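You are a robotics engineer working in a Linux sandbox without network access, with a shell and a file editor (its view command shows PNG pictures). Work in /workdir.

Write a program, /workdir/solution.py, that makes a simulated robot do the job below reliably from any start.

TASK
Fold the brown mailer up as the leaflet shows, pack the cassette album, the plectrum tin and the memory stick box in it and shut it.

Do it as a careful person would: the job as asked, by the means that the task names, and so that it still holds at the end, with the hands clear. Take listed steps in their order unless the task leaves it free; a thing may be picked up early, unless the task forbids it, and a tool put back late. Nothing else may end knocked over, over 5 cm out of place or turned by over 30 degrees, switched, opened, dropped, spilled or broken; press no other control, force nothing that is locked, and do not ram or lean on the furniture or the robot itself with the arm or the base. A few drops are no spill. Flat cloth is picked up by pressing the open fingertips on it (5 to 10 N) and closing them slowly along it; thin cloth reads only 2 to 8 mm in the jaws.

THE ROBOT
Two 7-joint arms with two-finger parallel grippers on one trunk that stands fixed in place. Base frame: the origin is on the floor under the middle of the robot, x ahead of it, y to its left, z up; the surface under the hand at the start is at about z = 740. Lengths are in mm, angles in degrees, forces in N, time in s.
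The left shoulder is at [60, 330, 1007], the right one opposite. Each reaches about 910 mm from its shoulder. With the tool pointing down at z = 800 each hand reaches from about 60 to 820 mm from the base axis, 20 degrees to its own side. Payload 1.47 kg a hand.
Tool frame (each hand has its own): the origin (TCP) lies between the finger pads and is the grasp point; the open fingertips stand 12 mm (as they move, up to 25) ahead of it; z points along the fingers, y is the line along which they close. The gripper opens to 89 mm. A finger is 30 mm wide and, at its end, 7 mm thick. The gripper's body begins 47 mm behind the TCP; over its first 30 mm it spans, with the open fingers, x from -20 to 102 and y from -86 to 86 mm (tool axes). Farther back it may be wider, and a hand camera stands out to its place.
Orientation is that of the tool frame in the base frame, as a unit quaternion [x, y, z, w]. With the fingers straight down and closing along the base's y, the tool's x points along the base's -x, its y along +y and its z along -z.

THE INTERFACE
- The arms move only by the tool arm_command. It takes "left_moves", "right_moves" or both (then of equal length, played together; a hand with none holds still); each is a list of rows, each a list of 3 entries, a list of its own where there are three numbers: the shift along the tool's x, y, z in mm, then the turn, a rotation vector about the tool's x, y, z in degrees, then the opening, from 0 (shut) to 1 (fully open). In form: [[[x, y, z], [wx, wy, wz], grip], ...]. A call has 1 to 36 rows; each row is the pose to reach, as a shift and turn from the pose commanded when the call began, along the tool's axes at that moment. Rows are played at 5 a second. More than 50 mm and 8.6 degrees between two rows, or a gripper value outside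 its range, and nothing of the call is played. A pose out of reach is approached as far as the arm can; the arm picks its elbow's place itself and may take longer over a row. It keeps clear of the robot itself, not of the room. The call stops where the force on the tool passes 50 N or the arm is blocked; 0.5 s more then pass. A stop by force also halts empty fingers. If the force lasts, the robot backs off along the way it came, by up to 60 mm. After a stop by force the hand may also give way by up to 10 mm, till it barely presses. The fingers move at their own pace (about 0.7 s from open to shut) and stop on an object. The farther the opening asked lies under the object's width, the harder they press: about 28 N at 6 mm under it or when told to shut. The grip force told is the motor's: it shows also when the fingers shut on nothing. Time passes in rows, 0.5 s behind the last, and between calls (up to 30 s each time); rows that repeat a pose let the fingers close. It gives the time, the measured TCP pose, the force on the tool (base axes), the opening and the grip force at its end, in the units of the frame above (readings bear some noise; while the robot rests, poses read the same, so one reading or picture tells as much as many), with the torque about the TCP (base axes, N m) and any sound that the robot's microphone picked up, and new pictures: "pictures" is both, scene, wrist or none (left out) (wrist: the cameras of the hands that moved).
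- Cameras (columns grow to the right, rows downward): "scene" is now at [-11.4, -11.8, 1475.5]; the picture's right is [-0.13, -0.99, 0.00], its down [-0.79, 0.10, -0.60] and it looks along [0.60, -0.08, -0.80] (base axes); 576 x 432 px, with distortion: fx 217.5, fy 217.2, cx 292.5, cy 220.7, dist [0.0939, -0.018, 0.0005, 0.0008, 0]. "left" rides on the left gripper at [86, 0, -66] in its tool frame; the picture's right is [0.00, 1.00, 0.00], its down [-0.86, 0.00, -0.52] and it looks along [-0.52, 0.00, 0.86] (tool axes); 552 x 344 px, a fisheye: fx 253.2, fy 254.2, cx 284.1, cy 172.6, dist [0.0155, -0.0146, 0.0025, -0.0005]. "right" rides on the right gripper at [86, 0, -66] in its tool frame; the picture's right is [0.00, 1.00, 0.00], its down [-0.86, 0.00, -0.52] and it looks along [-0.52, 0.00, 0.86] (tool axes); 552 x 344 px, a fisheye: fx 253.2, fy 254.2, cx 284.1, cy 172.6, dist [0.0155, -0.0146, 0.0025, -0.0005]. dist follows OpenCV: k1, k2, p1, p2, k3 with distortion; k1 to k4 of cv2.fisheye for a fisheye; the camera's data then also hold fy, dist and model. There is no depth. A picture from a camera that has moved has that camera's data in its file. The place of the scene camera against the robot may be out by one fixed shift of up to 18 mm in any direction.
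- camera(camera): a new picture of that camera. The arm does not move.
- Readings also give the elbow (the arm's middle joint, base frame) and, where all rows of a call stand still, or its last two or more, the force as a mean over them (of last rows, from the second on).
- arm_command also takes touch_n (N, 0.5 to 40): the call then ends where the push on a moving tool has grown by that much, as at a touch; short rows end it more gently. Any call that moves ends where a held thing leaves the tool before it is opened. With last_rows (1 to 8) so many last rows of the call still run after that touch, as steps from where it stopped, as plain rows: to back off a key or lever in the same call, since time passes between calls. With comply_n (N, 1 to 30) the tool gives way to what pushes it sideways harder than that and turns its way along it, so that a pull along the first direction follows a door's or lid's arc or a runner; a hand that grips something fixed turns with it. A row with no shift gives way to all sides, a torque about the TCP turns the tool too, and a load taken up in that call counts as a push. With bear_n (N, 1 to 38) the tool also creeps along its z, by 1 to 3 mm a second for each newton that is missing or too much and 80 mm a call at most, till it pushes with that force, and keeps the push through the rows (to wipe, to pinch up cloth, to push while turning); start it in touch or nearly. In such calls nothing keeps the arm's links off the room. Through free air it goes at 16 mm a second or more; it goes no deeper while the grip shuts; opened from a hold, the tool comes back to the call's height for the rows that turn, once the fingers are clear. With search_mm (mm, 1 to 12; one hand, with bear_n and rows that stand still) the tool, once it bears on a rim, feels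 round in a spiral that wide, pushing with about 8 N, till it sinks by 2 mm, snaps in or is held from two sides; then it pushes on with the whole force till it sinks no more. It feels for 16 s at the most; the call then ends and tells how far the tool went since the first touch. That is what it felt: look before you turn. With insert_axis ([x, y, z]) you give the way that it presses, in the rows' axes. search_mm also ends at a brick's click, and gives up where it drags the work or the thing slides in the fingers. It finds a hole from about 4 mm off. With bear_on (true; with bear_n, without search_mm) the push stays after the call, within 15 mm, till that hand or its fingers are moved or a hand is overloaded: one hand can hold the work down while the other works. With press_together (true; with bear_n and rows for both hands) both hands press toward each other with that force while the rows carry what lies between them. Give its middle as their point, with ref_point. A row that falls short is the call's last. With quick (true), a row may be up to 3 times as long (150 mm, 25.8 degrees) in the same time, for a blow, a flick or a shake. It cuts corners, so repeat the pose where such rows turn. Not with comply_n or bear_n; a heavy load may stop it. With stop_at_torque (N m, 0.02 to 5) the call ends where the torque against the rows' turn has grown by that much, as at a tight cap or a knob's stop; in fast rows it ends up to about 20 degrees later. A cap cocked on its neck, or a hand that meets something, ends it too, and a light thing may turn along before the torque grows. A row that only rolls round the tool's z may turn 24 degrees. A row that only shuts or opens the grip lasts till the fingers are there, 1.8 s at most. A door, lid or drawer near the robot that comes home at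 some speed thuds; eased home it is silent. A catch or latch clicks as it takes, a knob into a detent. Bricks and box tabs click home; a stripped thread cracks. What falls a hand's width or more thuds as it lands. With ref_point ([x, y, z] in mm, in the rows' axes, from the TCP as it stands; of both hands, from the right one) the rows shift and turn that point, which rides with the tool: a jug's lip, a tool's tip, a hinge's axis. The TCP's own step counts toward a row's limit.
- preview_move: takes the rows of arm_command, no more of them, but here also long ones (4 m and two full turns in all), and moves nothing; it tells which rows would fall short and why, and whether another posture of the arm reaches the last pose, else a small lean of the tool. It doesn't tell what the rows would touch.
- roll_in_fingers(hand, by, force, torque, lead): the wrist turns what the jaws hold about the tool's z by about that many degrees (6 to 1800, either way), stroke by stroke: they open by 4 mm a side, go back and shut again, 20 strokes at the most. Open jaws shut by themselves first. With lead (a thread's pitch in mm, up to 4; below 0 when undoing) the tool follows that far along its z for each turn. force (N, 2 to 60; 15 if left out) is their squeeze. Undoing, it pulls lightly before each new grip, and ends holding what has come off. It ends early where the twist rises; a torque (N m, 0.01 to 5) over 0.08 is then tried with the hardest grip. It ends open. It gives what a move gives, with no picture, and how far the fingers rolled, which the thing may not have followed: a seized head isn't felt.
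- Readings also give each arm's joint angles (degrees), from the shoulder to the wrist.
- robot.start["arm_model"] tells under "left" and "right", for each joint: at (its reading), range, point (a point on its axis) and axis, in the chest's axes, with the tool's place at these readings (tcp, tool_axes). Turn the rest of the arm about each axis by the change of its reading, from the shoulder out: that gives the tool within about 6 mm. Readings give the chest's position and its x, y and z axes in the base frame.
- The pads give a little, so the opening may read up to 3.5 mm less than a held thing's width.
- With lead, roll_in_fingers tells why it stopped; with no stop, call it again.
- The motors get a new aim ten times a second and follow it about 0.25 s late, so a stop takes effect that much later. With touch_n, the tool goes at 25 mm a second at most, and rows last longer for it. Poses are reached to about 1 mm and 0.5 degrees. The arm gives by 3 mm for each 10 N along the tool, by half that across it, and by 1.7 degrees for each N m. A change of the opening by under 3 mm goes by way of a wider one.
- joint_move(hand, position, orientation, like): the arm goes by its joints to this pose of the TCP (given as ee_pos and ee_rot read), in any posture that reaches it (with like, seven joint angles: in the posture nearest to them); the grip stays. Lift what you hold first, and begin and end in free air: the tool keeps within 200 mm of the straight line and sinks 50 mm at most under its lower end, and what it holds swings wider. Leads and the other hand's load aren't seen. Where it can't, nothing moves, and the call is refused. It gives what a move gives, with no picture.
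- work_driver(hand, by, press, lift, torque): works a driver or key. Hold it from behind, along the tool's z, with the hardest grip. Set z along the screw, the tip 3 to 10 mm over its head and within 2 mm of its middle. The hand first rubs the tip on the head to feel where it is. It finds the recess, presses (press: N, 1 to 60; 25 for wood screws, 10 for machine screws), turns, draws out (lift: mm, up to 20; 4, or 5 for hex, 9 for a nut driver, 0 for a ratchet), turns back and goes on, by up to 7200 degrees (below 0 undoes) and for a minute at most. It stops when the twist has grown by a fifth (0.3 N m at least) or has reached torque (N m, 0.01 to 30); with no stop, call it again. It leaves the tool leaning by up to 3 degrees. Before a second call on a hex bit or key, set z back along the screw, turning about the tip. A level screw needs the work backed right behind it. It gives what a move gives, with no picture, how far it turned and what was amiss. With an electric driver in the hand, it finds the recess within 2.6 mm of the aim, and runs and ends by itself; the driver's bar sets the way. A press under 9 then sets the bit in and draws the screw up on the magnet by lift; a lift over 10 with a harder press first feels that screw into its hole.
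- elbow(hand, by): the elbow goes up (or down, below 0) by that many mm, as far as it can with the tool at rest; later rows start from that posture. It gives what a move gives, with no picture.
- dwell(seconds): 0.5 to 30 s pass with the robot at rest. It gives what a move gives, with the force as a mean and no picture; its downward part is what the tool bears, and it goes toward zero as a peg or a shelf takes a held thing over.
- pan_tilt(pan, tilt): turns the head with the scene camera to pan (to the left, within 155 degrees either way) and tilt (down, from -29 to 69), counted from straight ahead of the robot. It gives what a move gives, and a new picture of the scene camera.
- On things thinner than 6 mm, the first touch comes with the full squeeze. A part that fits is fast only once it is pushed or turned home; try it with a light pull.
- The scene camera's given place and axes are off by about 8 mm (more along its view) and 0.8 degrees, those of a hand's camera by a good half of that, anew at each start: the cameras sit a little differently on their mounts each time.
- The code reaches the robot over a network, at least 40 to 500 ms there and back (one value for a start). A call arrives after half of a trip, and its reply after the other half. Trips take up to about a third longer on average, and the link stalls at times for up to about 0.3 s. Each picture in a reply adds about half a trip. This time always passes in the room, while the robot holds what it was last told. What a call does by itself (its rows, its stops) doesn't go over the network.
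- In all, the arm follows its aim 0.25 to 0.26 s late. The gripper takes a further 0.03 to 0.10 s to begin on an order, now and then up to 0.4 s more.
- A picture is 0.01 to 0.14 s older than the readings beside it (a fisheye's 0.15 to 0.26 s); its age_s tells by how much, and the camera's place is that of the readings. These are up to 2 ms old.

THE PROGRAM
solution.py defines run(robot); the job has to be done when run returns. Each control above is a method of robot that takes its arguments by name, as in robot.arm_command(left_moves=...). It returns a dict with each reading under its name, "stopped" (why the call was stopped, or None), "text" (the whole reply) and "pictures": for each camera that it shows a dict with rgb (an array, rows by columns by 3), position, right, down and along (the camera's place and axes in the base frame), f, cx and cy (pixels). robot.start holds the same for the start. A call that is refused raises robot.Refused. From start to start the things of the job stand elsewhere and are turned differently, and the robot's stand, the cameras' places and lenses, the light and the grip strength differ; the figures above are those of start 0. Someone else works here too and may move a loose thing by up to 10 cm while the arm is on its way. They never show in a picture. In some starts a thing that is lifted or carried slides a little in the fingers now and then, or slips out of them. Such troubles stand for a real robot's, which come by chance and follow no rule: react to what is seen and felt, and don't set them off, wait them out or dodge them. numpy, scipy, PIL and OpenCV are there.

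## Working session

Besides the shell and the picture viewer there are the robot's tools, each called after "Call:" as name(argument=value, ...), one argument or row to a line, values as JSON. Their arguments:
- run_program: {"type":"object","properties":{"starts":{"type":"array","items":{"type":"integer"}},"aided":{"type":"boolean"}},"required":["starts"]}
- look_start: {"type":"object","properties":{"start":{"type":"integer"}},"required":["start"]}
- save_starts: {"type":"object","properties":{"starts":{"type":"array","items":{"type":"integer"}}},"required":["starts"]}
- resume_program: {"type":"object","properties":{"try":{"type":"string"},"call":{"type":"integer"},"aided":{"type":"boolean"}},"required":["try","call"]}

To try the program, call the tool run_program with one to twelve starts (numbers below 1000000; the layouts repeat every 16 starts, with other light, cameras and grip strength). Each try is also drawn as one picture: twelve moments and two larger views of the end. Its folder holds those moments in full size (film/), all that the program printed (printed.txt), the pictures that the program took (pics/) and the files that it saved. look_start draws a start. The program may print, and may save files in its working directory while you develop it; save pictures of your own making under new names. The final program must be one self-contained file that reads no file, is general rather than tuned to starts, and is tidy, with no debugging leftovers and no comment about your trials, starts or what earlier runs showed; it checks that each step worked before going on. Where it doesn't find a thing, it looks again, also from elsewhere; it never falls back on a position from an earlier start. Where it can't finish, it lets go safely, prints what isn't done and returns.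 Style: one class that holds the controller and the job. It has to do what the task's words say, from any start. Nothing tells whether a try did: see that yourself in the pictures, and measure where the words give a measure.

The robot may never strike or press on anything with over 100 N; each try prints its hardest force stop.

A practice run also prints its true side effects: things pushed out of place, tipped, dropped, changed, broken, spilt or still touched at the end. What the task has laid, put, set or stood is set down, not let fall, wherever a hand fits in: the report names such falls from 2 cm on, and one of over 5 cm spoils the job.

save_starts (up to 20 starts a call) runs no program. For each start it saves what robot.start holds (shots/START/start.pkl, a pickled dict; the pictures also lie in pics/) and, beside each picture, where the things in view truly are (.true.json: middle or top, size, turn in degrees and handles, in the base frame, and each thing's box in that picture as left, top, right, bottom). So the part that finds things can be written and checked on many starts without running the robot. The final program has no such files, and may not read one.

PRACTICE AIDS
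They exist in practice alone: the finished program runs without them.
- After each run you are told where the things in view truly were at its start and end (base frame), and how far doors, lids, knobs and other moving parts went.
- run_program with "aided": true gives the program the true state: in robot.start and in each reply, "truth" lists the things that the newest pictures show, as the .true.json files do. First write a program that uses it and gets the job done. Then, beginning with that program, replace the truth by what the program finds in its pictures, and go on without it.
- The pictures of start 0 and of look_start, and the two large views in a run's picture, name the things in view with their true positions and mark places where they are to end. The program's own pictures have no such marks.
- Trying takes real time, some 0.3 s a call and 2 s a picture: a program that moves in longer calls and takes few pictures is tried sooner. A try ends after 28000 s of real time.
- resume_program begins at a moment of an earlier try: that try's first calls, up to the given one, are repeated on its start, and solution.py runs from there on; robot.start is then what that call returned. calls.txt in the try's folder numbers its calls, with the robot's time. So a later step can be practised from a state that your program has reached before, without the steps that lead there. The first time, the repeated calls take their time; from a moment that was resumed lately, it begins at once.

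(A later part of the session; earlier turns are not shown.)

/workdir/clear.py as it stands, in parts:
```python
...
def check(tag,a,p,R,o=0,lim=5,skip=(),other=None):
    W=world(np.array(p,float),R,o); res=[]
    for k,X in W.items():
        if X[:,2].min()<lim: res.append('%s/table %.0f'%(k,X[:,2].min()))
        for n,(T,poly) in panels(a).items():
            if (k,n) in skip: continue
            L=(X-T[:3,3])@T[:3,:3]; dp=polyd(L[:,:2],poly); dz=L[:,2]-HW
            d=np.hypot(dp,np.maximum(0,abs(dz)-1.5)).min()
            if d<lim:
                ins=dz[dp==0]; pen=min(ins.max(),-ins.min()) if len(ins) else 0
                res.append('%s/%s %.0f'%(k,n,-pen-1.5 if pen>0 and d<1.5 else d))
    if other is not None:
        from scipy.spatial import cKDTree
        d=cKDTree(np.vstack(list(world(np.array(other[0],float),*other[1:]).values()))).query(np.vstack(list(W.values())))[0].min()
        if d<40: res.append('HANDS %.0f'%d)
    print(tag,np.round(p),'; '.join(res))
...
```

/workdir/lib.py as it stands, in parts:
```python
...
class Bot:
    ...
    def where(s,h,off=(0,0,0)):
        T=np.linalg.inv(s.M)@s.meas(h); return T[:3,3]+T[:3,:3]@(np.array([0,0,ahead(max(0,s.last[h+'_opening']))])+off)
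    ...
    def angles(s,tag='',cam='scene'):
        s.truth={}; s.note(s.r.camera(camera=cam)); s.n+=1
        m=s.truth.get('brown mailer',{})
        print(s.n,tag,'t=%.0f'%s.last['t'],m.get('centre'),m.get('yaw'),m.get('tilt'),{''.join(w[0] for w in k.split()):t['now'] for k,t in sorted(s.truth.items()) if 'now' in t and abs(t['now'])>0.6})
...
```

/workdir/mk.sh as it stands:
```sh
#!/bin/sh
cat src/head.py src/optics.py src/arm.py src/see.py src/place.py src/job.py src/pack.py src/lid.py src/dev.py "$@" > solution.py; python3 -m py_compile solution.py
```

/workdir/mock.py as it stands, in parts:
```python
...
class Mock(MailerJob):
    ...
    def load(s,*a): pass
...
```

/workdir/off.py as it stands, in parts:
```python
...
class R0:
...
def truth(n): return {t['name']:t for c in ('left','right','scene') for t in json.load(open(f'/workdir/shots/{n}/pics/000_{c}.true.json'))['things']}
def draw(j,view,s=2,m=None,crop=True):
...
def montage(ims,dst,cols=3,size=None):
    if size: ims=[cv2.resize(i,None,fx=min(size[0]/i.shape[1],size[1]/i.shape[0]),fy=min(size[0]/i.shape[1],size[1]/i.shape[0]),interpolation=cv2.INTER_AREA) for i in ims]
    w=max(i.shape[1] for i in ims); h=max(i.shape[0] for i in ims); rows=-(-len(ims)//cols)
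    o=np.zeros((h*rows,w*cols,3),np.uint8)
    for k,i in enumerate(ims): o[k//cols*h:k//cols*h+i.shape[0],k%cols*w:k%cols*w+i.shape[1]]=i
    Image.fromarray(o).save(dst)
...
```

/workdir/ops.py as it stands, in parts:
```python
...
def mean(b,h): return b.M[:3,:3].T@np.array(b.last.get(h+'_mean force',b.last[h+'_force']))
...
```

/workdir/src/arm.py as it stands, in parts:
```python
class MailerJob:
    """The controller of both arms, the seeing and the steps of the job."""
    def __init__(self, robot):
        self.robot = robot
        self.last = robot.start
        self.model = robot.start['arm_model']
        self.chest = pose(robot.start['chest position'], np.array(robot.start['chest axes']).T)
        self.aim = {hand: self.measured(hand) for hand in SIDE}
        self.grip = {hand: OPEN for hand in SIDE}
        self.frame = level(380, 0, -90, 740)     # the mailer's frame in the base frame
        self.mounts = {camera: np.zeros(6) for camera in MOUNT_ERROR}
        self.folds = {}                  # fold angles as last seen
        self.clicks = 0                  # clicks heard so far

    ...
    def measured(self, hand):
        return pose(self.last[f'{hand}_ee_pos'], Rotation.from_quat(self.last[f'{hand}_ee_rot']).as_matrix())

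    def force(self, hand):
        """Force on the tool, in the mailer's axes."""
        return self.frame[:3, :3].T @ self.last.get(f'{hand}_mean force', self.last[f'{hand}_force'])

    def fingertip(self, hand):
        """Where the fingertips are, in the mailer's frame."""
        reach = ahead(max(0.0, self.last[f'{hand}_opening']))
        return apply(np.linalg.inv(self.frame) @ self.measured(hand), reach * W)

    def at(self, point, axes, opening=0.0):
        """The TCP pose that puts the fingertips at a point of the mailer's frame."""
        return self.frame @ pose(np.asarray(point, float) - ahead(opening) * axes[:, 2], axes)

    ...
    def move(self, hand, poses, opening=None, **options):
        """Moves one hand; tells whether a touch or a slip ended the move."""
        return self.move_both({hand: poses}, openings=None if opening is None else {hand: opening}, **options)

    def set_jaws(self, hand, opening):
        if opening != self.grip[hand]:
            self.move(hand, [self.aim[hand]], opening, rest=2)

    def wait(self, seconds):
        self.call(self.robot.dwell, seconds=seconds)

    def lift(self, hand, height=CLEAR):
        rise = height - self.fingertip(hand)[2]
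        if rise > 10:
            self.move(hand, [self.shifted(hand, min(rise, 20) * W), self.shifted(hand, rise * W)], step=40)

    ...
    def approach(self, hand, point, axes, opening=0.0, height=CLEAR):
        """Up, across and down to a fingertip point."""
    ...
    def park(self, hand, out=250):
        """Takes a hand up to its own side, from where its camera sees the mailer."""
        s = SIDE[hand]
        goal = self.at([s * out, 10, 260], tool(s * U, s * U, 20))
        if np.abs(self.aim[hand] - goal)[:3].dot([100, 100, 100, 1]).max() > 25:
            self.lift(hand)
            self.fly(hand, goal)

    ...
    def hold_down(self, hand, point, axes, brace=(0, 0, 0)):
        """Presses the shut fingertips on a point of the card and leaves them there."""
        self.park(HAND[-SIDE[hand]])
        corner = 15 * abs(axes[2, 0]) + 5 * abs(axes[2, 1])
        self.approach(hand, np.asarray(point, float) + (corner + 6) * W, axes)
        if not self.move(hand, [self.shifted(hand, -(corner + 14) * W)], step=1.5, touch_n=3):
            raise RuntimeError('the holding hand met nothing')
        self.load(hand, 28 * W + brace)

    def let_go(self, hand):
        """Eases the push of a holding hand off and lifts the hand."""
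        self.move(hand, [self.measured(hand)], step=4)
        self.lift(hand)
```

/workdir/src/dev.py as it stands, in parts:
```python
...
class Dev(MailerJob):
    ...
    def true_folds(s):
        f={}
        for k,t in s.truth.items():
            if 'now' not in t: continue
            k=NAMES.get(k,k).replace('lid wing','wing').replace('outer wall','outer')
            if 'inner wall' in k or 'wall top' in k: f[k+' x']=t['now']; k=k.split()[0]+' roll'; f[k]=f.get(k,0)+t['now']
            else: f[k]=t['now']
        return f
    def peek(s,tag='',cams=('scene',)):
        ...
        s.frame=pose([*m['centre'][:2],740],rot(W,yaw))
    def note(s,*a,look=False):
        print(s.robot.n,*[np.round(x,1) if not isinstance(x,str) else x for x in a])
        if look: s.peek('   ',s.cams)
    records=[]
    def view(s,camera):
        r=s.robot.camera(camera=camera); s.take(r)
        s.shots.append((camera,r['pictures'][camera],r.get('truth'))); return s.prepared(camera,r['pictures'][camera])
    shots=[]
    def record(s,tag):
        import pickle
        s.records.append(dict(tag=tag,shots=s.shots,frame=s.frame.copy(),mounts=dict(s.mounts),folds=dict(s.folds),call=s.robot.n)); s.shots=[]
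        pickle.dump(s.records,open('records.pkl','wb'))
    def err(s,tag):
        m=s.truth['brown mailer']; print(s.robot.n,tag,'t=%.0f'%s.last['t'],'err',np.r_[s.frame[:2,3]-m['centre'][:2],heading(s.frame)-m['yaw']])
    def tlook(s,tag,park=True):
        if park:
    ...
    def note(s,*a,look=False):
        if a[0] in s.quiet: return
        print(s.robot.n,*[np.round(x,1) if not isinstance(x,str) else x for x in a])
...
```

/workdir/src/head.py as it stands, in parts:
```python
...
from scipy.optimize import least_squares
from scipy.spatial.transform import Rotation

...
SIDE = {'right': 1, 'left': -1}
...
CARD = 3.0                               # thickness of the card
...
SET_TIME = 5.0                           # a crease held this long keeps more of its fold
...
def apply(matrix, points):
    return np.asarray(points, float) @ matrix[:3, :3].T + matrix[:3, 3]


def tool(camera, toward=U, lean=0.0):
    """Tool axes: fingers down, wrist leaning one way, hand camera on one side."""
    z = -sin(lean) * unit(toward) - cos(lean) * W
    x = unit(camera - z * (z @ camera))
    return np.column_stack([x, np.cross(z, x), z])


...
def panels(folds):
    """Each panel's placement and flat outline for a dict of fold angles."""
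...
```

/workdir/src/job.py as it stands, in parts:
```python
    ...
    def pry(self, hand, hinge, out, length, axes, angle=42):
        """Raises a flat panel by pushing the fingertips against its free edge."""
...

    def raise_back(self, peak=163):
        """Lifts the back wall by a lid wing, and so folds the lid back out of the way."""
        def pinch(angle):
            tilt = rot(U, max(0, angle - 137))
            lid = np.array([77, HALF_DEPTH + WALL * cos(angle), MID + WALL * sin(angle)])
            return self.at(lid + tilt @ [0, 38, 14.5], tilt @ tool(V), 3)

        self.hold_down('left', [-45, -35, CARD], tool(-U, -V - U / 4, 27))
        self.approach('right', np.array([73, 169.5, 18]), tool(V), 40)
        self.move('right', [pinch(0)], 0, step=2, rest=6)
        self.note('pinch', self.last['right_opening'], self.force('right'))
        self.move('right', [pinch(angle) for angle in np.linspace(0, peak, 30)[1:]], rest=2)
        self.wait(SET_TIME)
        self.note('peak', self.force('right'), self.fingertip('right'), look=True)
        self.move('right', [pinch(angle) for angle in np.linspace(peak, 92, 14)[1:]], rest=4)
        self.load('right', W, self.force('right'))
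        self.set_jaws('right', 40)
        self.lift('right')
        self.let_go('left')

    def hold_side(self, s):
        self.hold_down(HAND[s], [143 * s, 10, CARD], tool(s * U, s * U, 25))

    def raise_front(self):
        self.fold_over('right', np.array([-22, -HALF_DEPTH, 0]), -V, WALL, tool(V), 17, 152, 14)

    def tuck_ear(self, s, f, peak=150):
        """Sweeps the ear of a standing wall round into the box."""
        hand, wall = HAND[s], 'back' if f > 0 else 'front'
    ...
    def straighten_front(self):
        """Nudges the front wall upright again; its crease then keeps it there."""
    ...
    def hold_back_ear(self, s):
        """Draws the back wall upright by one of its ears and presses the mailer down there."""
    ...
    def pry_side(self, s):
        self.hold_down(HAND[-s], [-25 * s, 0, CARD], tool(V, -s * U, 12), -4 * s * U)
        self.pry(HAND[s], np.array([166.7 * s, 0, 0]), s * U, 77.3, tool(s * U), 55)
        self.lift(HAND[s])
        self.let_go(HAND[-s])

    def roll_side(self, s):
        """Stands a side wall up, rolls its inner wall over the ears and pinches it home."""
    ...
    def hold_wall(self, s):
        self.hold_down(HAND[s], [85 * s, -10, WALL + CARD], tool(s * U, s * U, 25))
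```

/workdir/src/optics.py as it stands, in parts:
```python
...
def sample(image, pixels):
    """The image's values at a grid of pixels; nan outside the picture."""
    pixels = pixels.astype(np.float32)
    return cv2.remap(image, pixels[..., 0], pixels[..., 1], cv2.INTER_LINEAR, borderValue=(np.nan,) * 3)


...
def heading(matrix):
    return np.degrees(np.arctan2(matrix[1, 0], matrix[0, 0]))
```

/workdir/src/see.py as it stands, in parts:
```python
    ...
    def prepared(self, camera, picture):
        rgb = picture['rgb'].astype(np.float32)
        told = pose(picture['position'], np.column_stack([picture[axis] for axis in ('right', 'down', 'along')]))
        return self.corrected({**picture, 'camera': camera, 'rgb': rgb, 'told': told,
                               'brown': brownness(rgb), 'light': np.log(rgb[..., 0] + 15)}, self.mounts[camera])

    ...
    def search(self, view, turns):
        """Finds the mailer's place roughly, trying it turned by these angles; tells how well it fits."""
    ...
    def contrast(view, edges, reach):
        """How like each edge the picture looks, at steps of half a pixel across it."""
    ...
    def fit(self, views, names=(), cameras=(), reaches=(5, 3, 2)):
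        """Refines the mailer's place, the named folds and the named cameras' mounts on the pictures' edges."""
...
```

```bash
cd /workdir; cat >> src/see.py <<'E'

    def agreement(self, views, folds):
        """How many of the edges that these folds would show are in the pictures, less those that are not."""
        total = 0.0
        for view in views:
            edges = self.edges(view, folds)
            if len(edges['owner']):
                found = (self.contrast(view, edges, 2) * np.exp(-(np.arange(-2, 2.1, 0.5) / 2.5) ** 2)).max(1)
                covered = ~(sample(view['light'], edges['pixels'][None])[0] > DARK)
                gaps = np.linalg.norm(edges['pixels'][:, None] - edges['pixels'], axis=-1)
                twins = (gaps < 2.5) & (edges['owner'][:, None] != edges['owner']) & (np.abs(edges['normal'] @ edges['normal'].T) > 0.9)
                worth = np.clip(found / np.where(edges['free'], 0.3, 0.15), 0, 1) - np.where(edges['free'], 0.5, 0.3)
                total += (worth / (1 + twins.any(1)))[~covered].sum()
        return total

    def scan(self, views, name, angles):
        """Sets a fold to the angle that agrees best with the pictures."""
        scores = np.array([self.agreement(views, {**self.folds, name: angle}) for angle in angles])
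        self.folds[name] = angles[scores.argmax()]
        return scores
E
sed -i 's/^SET_TIME.*/&\nDARK = 3.9                               # log brightness under which the grippers lie/' src/head.py
cat > o6.py <<'E'
from off import *
import matplotlib; matplotlib.use('Agg'); import matplotlib.pyplot as plt
E
python3 o6.py; python3 - <<'E'
import pickle
R=pickle.load(open('/workdir/runs/058_start14/records.pkl','rb'))
for r in R[3:9]:
    print(r['tag'],[(c,len(t),sum('now' in x for x in t)) for c,p,t in r['shots']])
print(R[6]['shots'][1][2][:3]); print([x['name'] for x in R[6]['shots'][1][2]])
E
```

```text
wing [('scene', 16, 10), ('left', 16, 10), ('right', 16, 10)]
wing [('scene', 16, 10), ('left', 16, 10), ('right', 16, 10)]
pried front [('scene', 16, 10), ('left', 16, 10), ('right', 16, 10)]
back [('scene', 16, 11), ('left', 16, 11), ('right', 16, 11)]
front [('scene', 16, 11), ('left', 16, 11), ('right', 16, 11)]
right ears [('scene', 16, 11), ('left', 16, 11), ('right', 16, 11)]
[{'name': 'brown mailer', 'centre': [445.0, 14.0, 742.0], 'size': [176.0, 113.0, 3.0], 'yaw': -84.0, 'tilt': 0, 'foot_top_z': [740.0, 743.0]}, {'name': 'cassette album', 'centre': [657.0, 246.0, 774.0], 'size': [109.0, 17.0, 69.0], 'yaw': -42.0, 'tilt': 0, 'foot_top_z': [740.0, 809.0]}, {'name': 'brown mailer inside', 'top': [449.0, 15.0, 743.0], 'size': [132.0, 86.0], 'yaw': -84.0}]
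['brown mailer', 'cassette album', 'brown mailer inside', 'plectrum tin', 'memory stick box', 'brown mailer left lid wing', 'brown mailer left inner wall', 'brown mailer right inner wall', 'brown mailer right lid wing', 'brown mailer left wall top', 'brown mailer right wall top', 'brown mailer left back ear', 'brown mailer left outer wall', 'brown mailer right back ear', 'brown mailer right outer wall', 'brown mailer right front ear']Traceback (most recent call last):
  File "/workdir/o6.py", line 2, in <module>
    import matplotlib; matplotlib.use('Agg'); import matplotlib.pyplot as plt
    ^^^^^^^^^^^^^^^^^
ModuleNotFoundError: No module named 'matplotlib'
```

```bash
cd /workdir; cat > o6.py <<'E'
from off import *
R=pickle.load(open('runs/058_start14/records.pkl','rb'))
j=MailerJob(R0(14)); j.mounts=R[2]['mounts']; j.frame=R[2]['frame']
steps={3:['right wing'],4:['left wing'],5:['front'],6:['back','lid'],7:['front'],8:['right front ear','right back ear']}
ims=[]
for i,names in steps.items():
    t=time.time()
    V_=[j.prepared(c,p) for c,p,_ in R[i]['shots']]
    if i in (7,8): V_=[V_[0],V_[2]] if i==7 else V_
    j.fit(V_)
    for n in names:
        A=np.arange(-120,121,3.) if n=='lid' else np.arange(-30,151,3.)
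        s=j.scan(V_,n,A); b=s.argmax(); far=np.abs(A-A[b])>12
        print(i,n,A[b],'score %.1f next %.1f at %d median %.1f'%(s[b],s[far].max(),A[far][s[far].argmax()],np.median(s)))
    j.fit(V_,[n for n in j.folds])
    m=[x for x in R[i]['shots'][0][2] if x['name']=='brown mailer'][0]
    print('   ',{k:round(float(v),1) for k,v in j.folds.items()},j.frame[:2,3]-m['centre'][:2],round(heading(j.frame)-m['yaw'],1),'%.1fs'%(time.time()-t))
    if i>=6: ims+=[draw(j,v) for v in V_]
montage(ims,'v/a.png',3,(520,400))
E
python3 o6.py
```

```text
3 right wing 99.0 score 390.6 next 367.7 at 114 median 340.8
    {'right wing': 99.4} [ 0.3 -0.1] -0.1 10.5s
4 left wing 96.0 score 408.3 next 391.1 at 111 median 356.9
    {'right wing': 99.2, 'left wing': 95.9} [ 0.  -0.3] 0.5 10.8s
5 front 18.0 score 415.3 next 367.7 at 3 median 291.0
    {'right wing': 98.8, 'left wing': 96.0, 'front': 14.1} [-0.2 -0.5] 0.5 10.6s
6 back 39.0 score 307.4 next 182.0 at 69 median 102.9
6 lid 3.0 score 319.9 next 268.6 at -12 median 223.7
    {'right wing': 90.4, 'left wing': 94.0, 'front': 14.4, 'back': 37.1, 'lid': 6.8} [0.  0.2] 0.1 23.9s
7 front 87.0 score 241.6 next 192.5 at 102 median 165.8
    {'right wing': 90.3, 'left wing': 101.2, 'front': 87.9, 'back': 37.7, 'lid': 7.0} [ 0.7 -0.5] 0.1 8.4s
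8 right front ear 105.0 score 95.1 next 90.5 at 90 median 76.7
8 right back ear -27.0 score 101.0 next 96.8 at -12 median 83.0
    {'right wing': 83.7, 'left wing': 104.5, 'front': 86.7, 'back': 37.9, 'lid': 7.6, 'right front ear': 107.4, 'right back ear': -26.0} [ 0.1 -2.7] 0.7 21.9s
```

View /workdir/v/a.png

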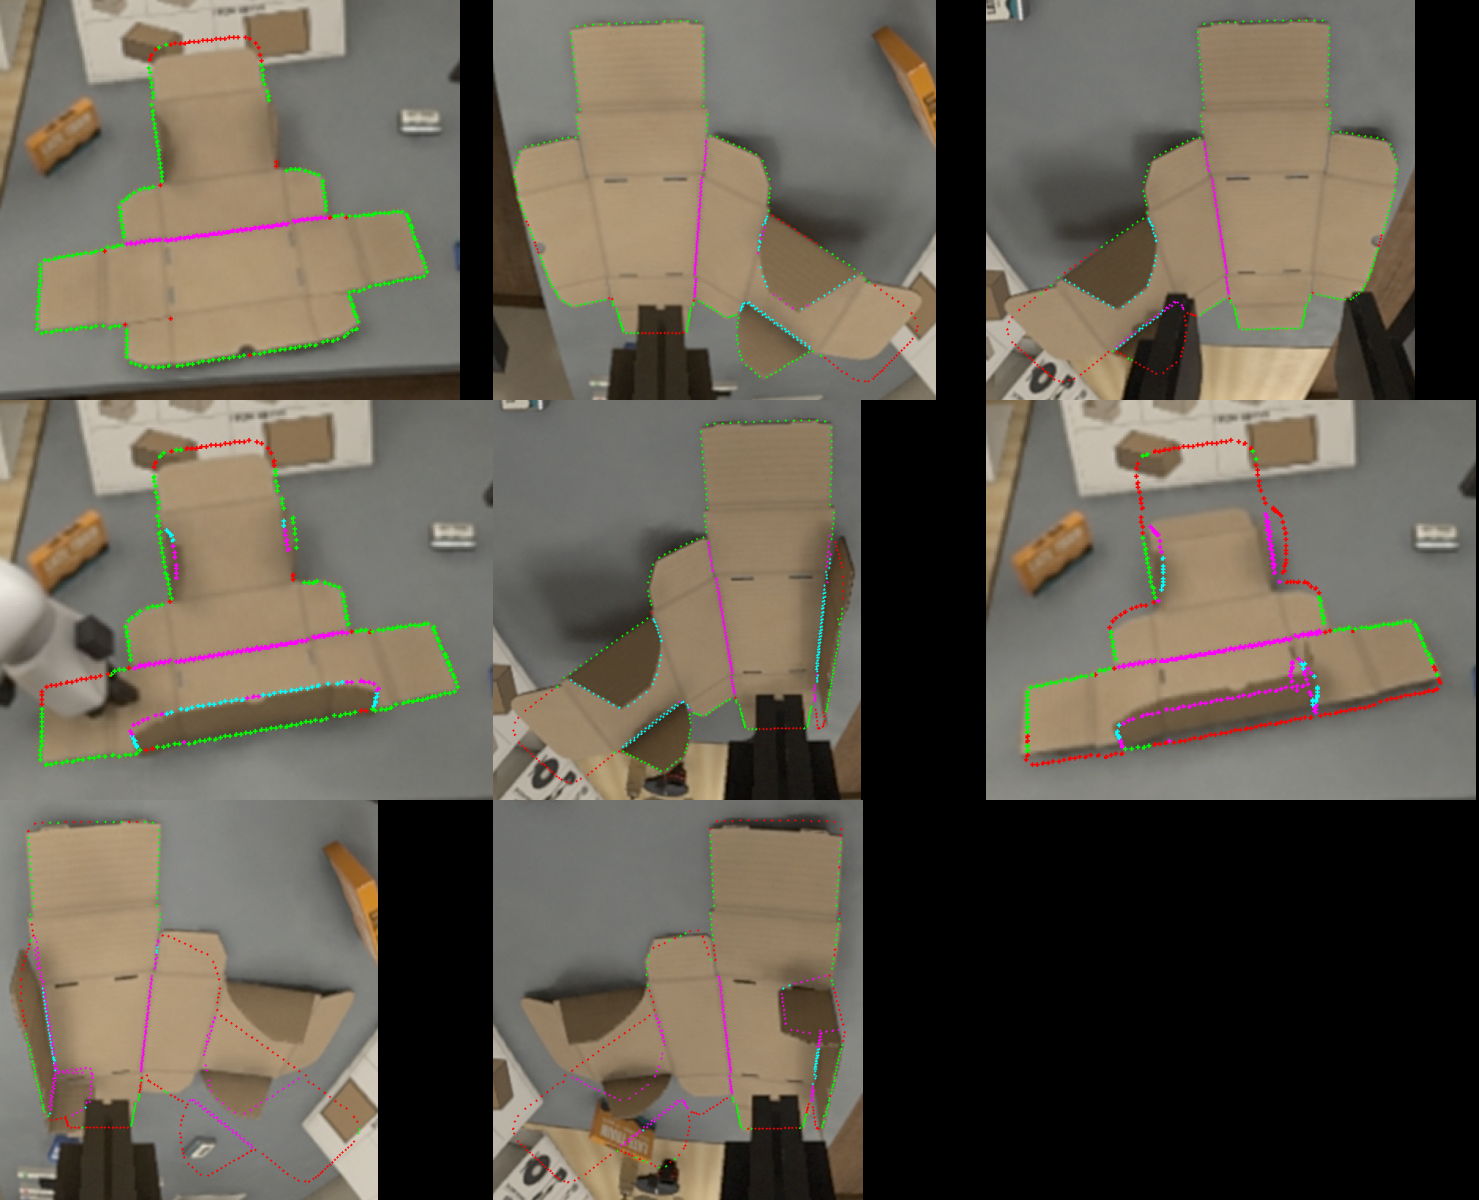

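```bash
cd /workdir; cat > x0.py <<'E'
def run(robot):
    j=Dev(robot)
    print({k:v for k,v in robot.start.items() if 'force' in k or 'opening' in k or 'torque' in k or k=='stopped'})
    j.peek('now',('scene','left','right'))
E
./mk.sh x0.py
```

```text
(no output)
```

Call:
resume_program(
  try="058_start14",
  call=123,
  aided=true,
)

```text
start 14: the program ran to its end; ended at 288 s after 3 calls; force stops 0; side effects: order box is still touched; order box flap is still touched; order box right dust is still touched; picture: runs/061_start14/film.png
truly, at the start (base frame, mm): brown mailer middle [479.0, -59.0, 741.0], turned -74.0 degrees; cassette album middle [657.0, 246.0, 774.0], turned -42.0 degrees; brown mailer inside top [482.0, -58.0, 743.0], turned -74.0 degrees; plectrum tin middle [677.0, -274.0, 748.0], turned -96.0 degrees; memory stick box middle [436.0, -316.0, 748.0], turned 82.0 degrees; brown mailer right inner wall middle [537.0, -257.0, 741.0], turned to 0.0 degrees (shut 90.0, open 0.0); brown mailer right wall top middle [526.0, -219.0, 741.0], turned to 0.0 degrees (shut 90.0, open 0.0); brown mailer right outer wall middle [514.0, -180.0, 741.0], turned to -0.0 degrees (shut 90.0, open 0.0); yellow-dot piano key middle [590.0, -448.0, 748.0], turned -90.0 degrees; brown mailer right back ear middle [599.0, -138.0, 741.0], turned to 0.0 degrees (shut 90.0, open 0.0); brown mailer right front ear middle [421.0, -191.0, 741.0], turned to -0.0 degrees (shut 90.0, open 0.0); black piano key middle [610.0, -503.0, 753.0], turned -92.0 degrees; brown mailer left wall top middle [432.0, 101.0, 741.0], turned to 0.0 degrees (shut 90.0, open 0.0); green-dot piano key middle [420.0, -440.0, 748.0], turned -88.0 degrees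; brown mailer left inner wall middle [420.0, 140.0, 741.0], turned to 0.0 degrees (shut 90.0, open 0.0); brown mailer left outer wall middle [443.0, 62.0, 741.0], turned to -0.0 degrees (shut 90.0, open 0.0)
truly, at the end (base frame, mm): brown mailer middle [442.0, 10.0, 741.0], turned -87.0 degrees; cassette album middle [657.0, 246.0, 774.0], turned -42.0 degrees; brown mailer inside top [446.0, 10.0, 743.0], turned -87.0 degrees; plectrum tin middle [677.0, -274.0, 748.0], turned -96.0 degrees; memory stick box middle [436.0, -316.0, 748.0], turned 82.0 degrees; brown mailer right lid wing middle [472.0, -65.0, 863.0], turned to 91.5 degrees (shut 90.0, open 0.0); brown mailer front wall middle [350.0, 5.0, 751.0], turned to 14.9 degrees (shut 90.0, open 0.0); brown mailer left front ear middle [345.0, 115.0, 751.0], turned to 0.0 degrees (shut 90.0, open 0.0); brown mailer lid middle [495.0, 13.0, 870.0], turned to 18.3 degrees (shut 90.0, open 0.0); brown mailer right back ear middle [508.0, -97.0, 777.0], turned to 0.3 degrees (shut 90.0, open 0.0); brown mailer left outer wall middle [435.0, 136.0, 742.0], turned to 0.6 degrees (shut 90.0, open 0.0); brown mailer back wall middle [503.0, 13.0, 779.0], turned to 83.8 degrees (shut 90.0, open 0.0); brown mailer right outer wall middle [449.0, -116.0, 742.0], turned to 0.1 degrees (shut 90.0, open 0.0); brown mailer left back ear middle [496.0, 123.0, 777.0], turned to 0.2 degrees (shut 90.0, open 0.0); brown mailer left lid wing middle [464.0, 85.0, 863.0], turned to 96.3 degrees (shut 90.0, open 0.0); brown mailer left wall top middle [433.0, 177.0, 742.0], turned to 0.4 degrees (shut 90.0, open 0.0)
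truly, parts that move: brown mailer right inner wall turns from 90 (shut) to 0 (open) degrees: 0 at the start, -0.1 to 0 on the way, -0.1 at the end; brown mailer right wall top turns from 90 (shut) to 0 (open) degrees: 0 at the start, 0 to 0.3 on the way, 0.3 at the end; brown mailer right outer wall turns from 90 (shut) to 0 (open) degrees: -0 at the start, -0 to 0.1 on the way, 0.1 at the end; brown mailer right back ear turns from 90 (shut) to 0 (open) degrees: 0 at the start, 0 to 0.3 on the way, 0.3 at the end; brown mailer right front ear turns from 90 (shut) to 0 (open) degrees: -0 at the start, -0 to -0 on the way, 0 at the end; brown mailer left wall top turns from 90 (shut) to 0 (open) degrees: 0 at the start, 0 to 0.4 on the way, 0.4 at the end; brown mailer left inner wall turns from 90 (shut) to 0 (open) degrees: 0 at the start, 0 to 0 on the way, -0 at the end; brown mailer left outer wall turns from 90 (shut) to 0 (open) degrees: -0 at the start, -0 to 0.6 on the way, 0.6 at the end
{'stopped': None, 'left_force': [-1.7, 0.3, 29.2], 'left_mean force': [-1.52, 0.0, 29.22], 'left_wrist_torque': [0.36, -0.21, 0.02], 'left_opening': 0.1, 'left_grasp_force': 22.5, 'right_force': [5.9, -12.0, 41.4], 'right_mean force': [4.4, -12.26, 41.07], 'right_wrist_torque': [-0.58, -1.78, -0.67], 'right_opening': 3.4, 'right_grasp_force': 24.5}
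3 now t=287 [442.0, 10.0, 741.0] -87.0 0 {}
```

```bash
cd /workdir; python3 - <<'E'
import re
s=open('src/see.py').read()
s=s[:s.index('    def agreement')]
s+='''    def agreement(self, views, folds):
        """How many of the edges that these folds would show are in the pictures, less those that are not."""
        worths = []
        for view in views:
            edges = self.edges(view, folds)
            if len(edges['owner']):
                found = (self.contrast(view, edges, 2) * np.exp(-(np.arange(-2, 2.1, 0.5) / 2.5) ** 2)).max(1)
                worth = np.where(edges['free'], np.clip(found / 0.3, 0, 1) - 0.5, np.clip(found / 0.15, 0, 1) - 0.3)
                a, b = cKDTree(edges['pixels']).query_pairs(2.5, output_type='ndarray').T
                twins = ((edges['owner'][a] != edges['owner'][b])
                         & (np.abs((edges['normal'][a] * edges['normal'][b]).sum(1)) > 0.9))
                worth[np.union1d(a[twins], b[twins])] /= 2
                worths.append(worth[sample(view['light'], edges['pixels'][None])[0] > DARK])
        return np.concatenate(worths + [np.zeros(1)])

    def look(self, ranges=()):
        """Sees where the mailer is, and at which angle within its range each named crease stands."""
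        ranges = dict(ranges)
        free = [hand for hand in SIDE if hand not in self.holding]
        for hand in free:
            self.park(hand)
        views = [self.view(camera) for camera in ['scene', *free]]
        best = self.interpret(views, ranges)
        if best[0] < 0.15:
            self.search(views[0], range(-32, 33, 4))
            best = max(best, self.interpret(views, ranges), key=lambda found: found[0])
        quality, self.frame, self.folds = best
        self.note('look', quality, ranges)
        if quality < 0:
            raise RuntimeError('the mailer does not look as it should')

    def interpret(self, views, ranges):
        """Fits the mailer's place and folds to pictures; gives how well, the place and the folds."""
        self.fit(views, reaches=(9, 5, 3))
        for name, (low, high) in ranges.items():
            self.folds[name] = max(np.arange(low, high + 1, 3.5),
                                   key=lambda angle: self.agreement(views, {**self.folds, name: angle}).sum())
        self.fit(views, list(ranges))
        return self.agreement(views, self.folds).mean(), self.frame.copy(), dict(self.folds)
'''
open('src/see.py','w').write(s)
s=open('src/head.py').read()
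s=s.replace('from scipy.spatial.transform','from scipy.spatial import cKDTree\nfrom scipy.spatial.transform')
open('src/head.py','w').write(s)
s=open('src/arm.py').read()
s=s.replace("        self.clicks = 0 ","        self.holding = set()             # the hands that press on the mailer\n        self.clicks = 0 ")
s=s.replace("        self.load(hand, 28 * W + brace)\n","        self.holding.add(hand)\n        self.load(hand, 28 * W + brace)\n")
s=s.replace("        self.move(hand, [self.measured(hand)], step=4)\n        self.lift(hand)","        self.move(hand, [self.measured(hand)], step=4)\n        self.holding.discard(hand)\n        self.lift(hand)")
open('src/arm.py','w').write(s)
s=open('src/job.py').read()
a=s.index('    def raise_back'); b=s.index('    def hold_side')
s=s[:a]+'''    def raise_back(self, peak=163):
        """Lifts the back wall by a lid wing, and so folds the lid back out of the way."""
        def pinch(back, lid):
            place = panels({'back': back, 'lid': lid})['lid'][0]
            return self.at(apply(place, [77, 158, CARD + 1]), place[:3, :3] @ tool(V), 3)

        def swing(first, last):
            return [pinch(angle, -min(angle, 137)) for angle in np.linspace(first, last, 25)]

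        back, lid = self.folds.get('back', 0), self.folds.get('lid', 0)
        place = panels(self.folds)['lid'][0]
        self.hold_down('left', [-45, -35, CARD], tool(-U, -V - U / 4, 27))
        self.approach('right', apply(place, [75, 158, 55]), place[:3, :3] @ tool(V), 40)
        self.move('right', [pinch(back, lid)], step=6, rest=2)
        self.set_jaws('right', 0)
        self.note('pinch', self.last['right_opening'], self.force('right'))
        self.move('right', [pinch(back, angle) for angle in np.linspace(lid, -back, 5)] + swing(back, peak), rest=2)
        self.wait(SET_TIME)
        self.note('peak', self.force('right'), self.fingertip('right'), look=True)
        self.move('right', swing(peak, 92), rest=4)
        self.load('right', W, self.force('right'))
        self.set_jaws('right', 40)
        self.lift('right')
        self.let_go('left')
        self.folds.update(back=72, lid=-86)
        self.look({'back': (0, 110), 'lid': (-120, 30), 'flap': (-30, 30), 'right back ear': (-40, 10), 'left back ear': (-40, 10)})

'''+s[b:]
open('src/job.py','w').write(s)
s=open('src/dev.py').read()
s=s[:s.index('    def note(s,*a,look=False):\n        if a[0] in s.quiet')]+'''    def note(s,*a,look=False):
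        if a[0]=='look':
            s.record('look'); s.records[-1]['ranges']=a[2]; m=s.truth['brown mailer']
            T=s.truth; s.truth={t['name'].replace('brown mailer ',''):t for _,_,L in s.records[-1]['shots'] for t in L or []}; f=s.true_folds(); s.truth=T
            print(s.robot.n,'LOOK t=%.0f q=%.2f'%(s.last['t'],a[1]),np.r_[s.frame[:2,3],heading(s.frame)],'err',np.r_[s.frame[:2,3]-m['centre'][:2],heading(s.frame)-m['yaw']],'tilt %d'%m['tilt'] if m['tilt'] else '',
                  ' '.join('%s=%.0f%s'%(''.join(w[0] for w in k.split())+k[-1]*(k=='flap'),s.folds[k],'(%.0f)'%f[k] if k in f else '') for k in a[2]))
            return
        if a[0] in s.quiet: return
        print(s.robot.n,*[np.round(x,1) if not isinstance(x,str) else x for x in a])
    quiet=('before','a','b','open','off','nudge','held','half','back','behind')
    def restore(s,path,call):
        import pickle
        r=[r for r in pickle.load(open('/workdir/runs/'+path+'/records.pkl','rb')) if r['call']<=call][-1]
        s.frame,s.mounts,s.folds=r['frame'],r['mounts'],r['folds']
'''
open('src/dev.py','w').write(s)
E
cat > x4.py <<'E'
def run(robot):
    j=Dev(robot); j.restore('058_start14',112)
    j.look({'right wing':(0,130),'left wing':(0,130),'front':(0,60)})
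    j.raise_back()
    j.hold_side(-1); j.raise_front(); j.folds['front']=85; j.look({'front':(0,120),'right front ear':(-40,10),'left front ear':(-40,10)})
    j.tuck_ear(1,-1); j.tuck_ear(1,1); j.let_go('left'); j.look({'front':(60,110),'back':(50,100),'right front ear':(-30,130),'right back ear':(-30,130)})
    j.hold_side(1); j.tuck_ear(-1,-1); j.tuck_ear(-1,1); j.look({'front':(60,110),'back':(50,100),'left front ear':(-30,130),'left back ear':(-30,130)}); j.straighten_front(); j.let_go('right')
    j.look({'front':(60,110)})
    j.pry_side(-1); j.look({'left outer':(-10,40),'left roll':(0,80)}); j.hold_back_ear(1); j.look({'back':(70,110)}); j.roll_side(-1); j.let_go('right'); j.folds.update({'left outer':90,'left roll':180})
    j.look({'back':(70,110),'front':(70,110),'left outer':(0,110),'left roll':(0,185),'right front ear':(50,130),'right back ear':(50,130)})
    j.hold_wall(-1); j.pry('right',np.array([166.7,0,0]),U,77.3,tool(U),55); j.lift('right'); j.look({'right outer':(-10,40),'right roll':(0,80)}); j.roll_side(1); j.let_go('left'); j.folds.update({'right outer':90,'right roll':180})
    j.look({'back':(70,110),'front':(70,110),'right outer':(0,110),'right roll':(0,185),'lid':(-120,0)})
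E
./mk.sh x4.py
```

```text
(no output)
```

Call:
resume_program(
  try="058_start14",
  call=112,
  aided=true,
)

```text
start 14: the program crashed; ended at 693 s after 159 calls; force stops 0; side effects: none; picture: runs/062_start14/film.png
truly, at the start (base frame, mm): brown mailer middle [479.0, -59.0, 741.0], turned -74.0 degrees; cassette album middle [657.0, 246.0, 774.0], turned -42.0 degrees; brown mailer inside top [482.0, -58.0, 743.0], turned -74.0 degrees; plectrum tin middle [677.0, -274.0, 748.0], turned -96.0 degrees; memory stick box middle [436.0, -316.0, 748.0], turned 82.0 degrees; brown mailer right inner wall middle [537.0, -257.0, 741.0], turned to 0.0 degrees (shut 90.0, open 0.0); brown mailer right wall top middle [526.0, -219.0, 741.0], turned to 0.0 degrees (shut 90.0, open 0.0); brown mailer right outer wall middle [514.0, -180.0, 741.0], turned to -0.0 degrees (shut 90.0, open 0.0); yellow-dot piano key middle [590.0, -448.0, 748.0], turned -90.0 degrees; brown mailer right back ear middle [599.0, -138.0, 741.0], turned to 0.0 degrees (shut 90.0, open 0.0); brown mailer right front ear middle [421.0, -191.0, 741.0], turned to -0.0 degrees (shut 90.0, open 0.0); black piano key middle [610.0, -503.0, 753.0], turned -92.0 degrees; brown mailer left wall top middle [432.0, 101.0, 741.0], turned to 0.0 degrees (shut 90.0, open 0.0); green-dot piano key middle [420.0, -440.0, 748.0], turned -88.0 degrees; brown mailer left inner wall middle [420.0, 140.0, 741.0], turned to 0.0 degrees (shut 90.0, open 0.0); brown mailer left outer wall middle [443.0, 62.0, 741.0], turned to -0.0 degrees (shut 90.0, open 0.0)
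truly, at the end (base frame, mm): brown mailer middle [433.0, 2.0, 741.0], turned -93.0 degrees; cassette album middle [657.0, 246.0, 774.0], turned -42.0 degrees; brown mailer inside top [437.0, 1.0, 743.0], turned -93.0 degrees; plectrum tin middle [677.0, -274.0, 748.0], turned -96.0 degrees; memory stick box middle [436.0, -316.0, 748.0], turned 82.0 degrees; brown mailer left front ear middle [405.0, 92.0, 778.0], turned to 80.2 degrees (shut 90.0, open 0.0); brown mailer left back ear middle [480.0, 89.0, 783.0], turned to 78.2 degrees (shut 90.0, open 0.0); brown mailer left outer wall middle [440.0, 127.0, 742.0], turned to 0.4 degrees (shut 90.0, open 0.0); brown mailer left wall top middle [443.0, 168.0, 742.0], turned to 1.0 degrees (shut 90.0, open 0.0); brown mailer front wall middle [375.0, 5.0, 779.0], turned to 88.1 degrees (shut 90.0, open 0.0); brown mailer back wall middle [499.0, -2.0, 778.0], turned to 75.6 degrees (shut 90.0, open 0.0); brown mailer left inner wall middle [445.0, 205.0, 756.0], turned to 21.0 degrees (shut 90.0, open 0.0); brown mailer left lid wing middle [570.0, 68.0, 834.0], turned to 95.9 degrees (shut 90.0, open 0.0); brown mailer lid middle [562.0, -6.0, 807.0], turned to -83.5 degrees (shut 90.0, open 0.0); brown mailer right front ear middle [396.0, -83.0, 778.0], turned to 86.7 degrees (shut 90.0, open 0.0); brown mailer right back ear middle [469.0, -88.0, 783.0], turned to 85.1 degrees (shut 90.0, open 0.0)
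truly, parts that move: brown mailer right inner wall turns from 90 (shut) to 0 (open) degrees: 0 at the start, -0.1 to 0.3 on the way, 0.1 at the end; brown mailer right wall top turns from 90 (shut) to 0 (open) degrees: 0 at the start, 0 to 1.4 on the way, 0.6 at the end; brown mailer right outer wall turns from 90 (shut) to 0 (open) degrees: -0 at the start, -0.1 to 0.2 on the way, 0 at the end; brown mailer right back ear turns from 90 (shut) to 0 (open) degrees: 0 at the start, -66.5 to 145.4 on the way, 85.1 at the end; brown mailer right front ear turns from 90 (shut) to 0 (open) degrees: -0 at the start, -24.6 to 149.6 on the way, 86.7 at the end; brown mailer left wall top turns from 90 (shut) to 0 (open) degrees: 0 at the start, 0 to 12.2 on the way, 1 at the end; brown mailer left inner wall turns from 90 (shut) to 0 (open) degrees: 0 at the start, -0.1 to 45.7 on the way, 21 at the end; brown mailer left outer wall turns from 90 (shut) to 0 (open) degrees: -0 at the start, -0.1 to 1.8 on the way, 0.4 at the end
3 LOOK t=259 q=0.44 [444.3  11.1 -85.3] err [0.3 0.1 0.7]  rw=100 lw=96 f=13
14 pinch 3.2 [-0.   0.3  0.1]
16 peak [2.8 0.8 7.8] [77.6  9.6 42.5]
27 LOOK t=332 q=0.38 [443.4  11.3 -84.9] err [-0.6  0.3  0.1]  b=80 l=-88 fp=-1 rbe=-37(-36) lbe=-38(-36)
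43 peak [-0.3 -1.3 10.9] [-22.5 -23.2  31.6]
48 LOOK t=395 q=0.38 [447.6  12.3 -83.6] err [-0.4  0.3  0.4]  f=88(87) rfe=-11 lfe=-9(-11)
53 peak [0.4 0.7 0.6] [ 62.  -24.   21.1]
60 peak [ 0.3 -0.9  0.1] [62.6 29.7 26. ]
69 LOOK t=451 q=0.40 [450.4  13.1 -82.6] err [0.4 0.1 0.4]  f=79 b=81 rfe=86(87) rbe=84(85)
79 peak [-0.4  0.7  0.5] [-61.6 -29.1  25.8]
86 peak [-0.3 -0.8  0.7] [-62.6  27.6  23.7]
91 LOOK t=521 q=0.38 [450.8  13.1 -82.4] err [0.8 1.1 0.6]  f=77(77) b=73(72) lfe=89(87) lbe=83(84)
104 LOOK t=550 q=0.39 [451.1  12.1 -82.8] err [0.1 0.1 0.2]  f=89
114 pry -4.0 [-10.5   2.5   0.7] [-258.7    0.1    0.3]
115 top [-2.  -0.1  0.9] [-223.4    0.6   60.2]
124 LOOK t=592 q=0.39 [451.3  12.7 -82.8] err [ 0.3 -0.3  0.2]  lo=-1(0) lr=21(21)
128 ear top [-0.9  0.1  1.8]
136 LOOK t=618 q=0.41 [451.5  12.9 -82.8] err [ 0.5 -0.1  0.2]  b=83
142 d [0.  0.1 0.7] [-0.1  0.1 -0.2] 8.1 0.0
146 load [ 0.9  2.7 23.3] [-84.6  -7.1  12. ]
154 LOOK t=660 q=0.36 [433.4   1.5 -92.9] err [ 0.4 -0.5  0.1]  b=80 f=89 lo=-1 lr=23(22) rfe=85(87) rbe=83(85)
Traceback (most recent call last):
  File "solution.py", line 1035, in run
    j.hold_wall(-1); j.pry('right',np.array([166.7,0,0]),U,77.3,tool(U),55); j.lift('right'); j.look({'right outer':(-10,40),'right roll':(0,80)}); j.roll_side(1); j.let_go('left'); j.folds.update({'right outer':90,'right roll':180})
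    ~~~~~~~~~~~^^^^
  File "solution.py", line 863, in hold_wall
    self.hold_down(HAND[s], [85 * s, -10, WALL + CARD], tool(s * U, s * U, 25))
    ~~~~~~~~~~~~~~^^^^^^^^^^^^^^^^^^^^^^^^^^^^^^^^^^^^^^^^^^^^^^^^^^^^^^^^^^^^^
  File "solution.py", line 385, in hold_down
    raise RuntimeError('the holding hand met nothing')
RuntimeError: the holding hand met nothing
```

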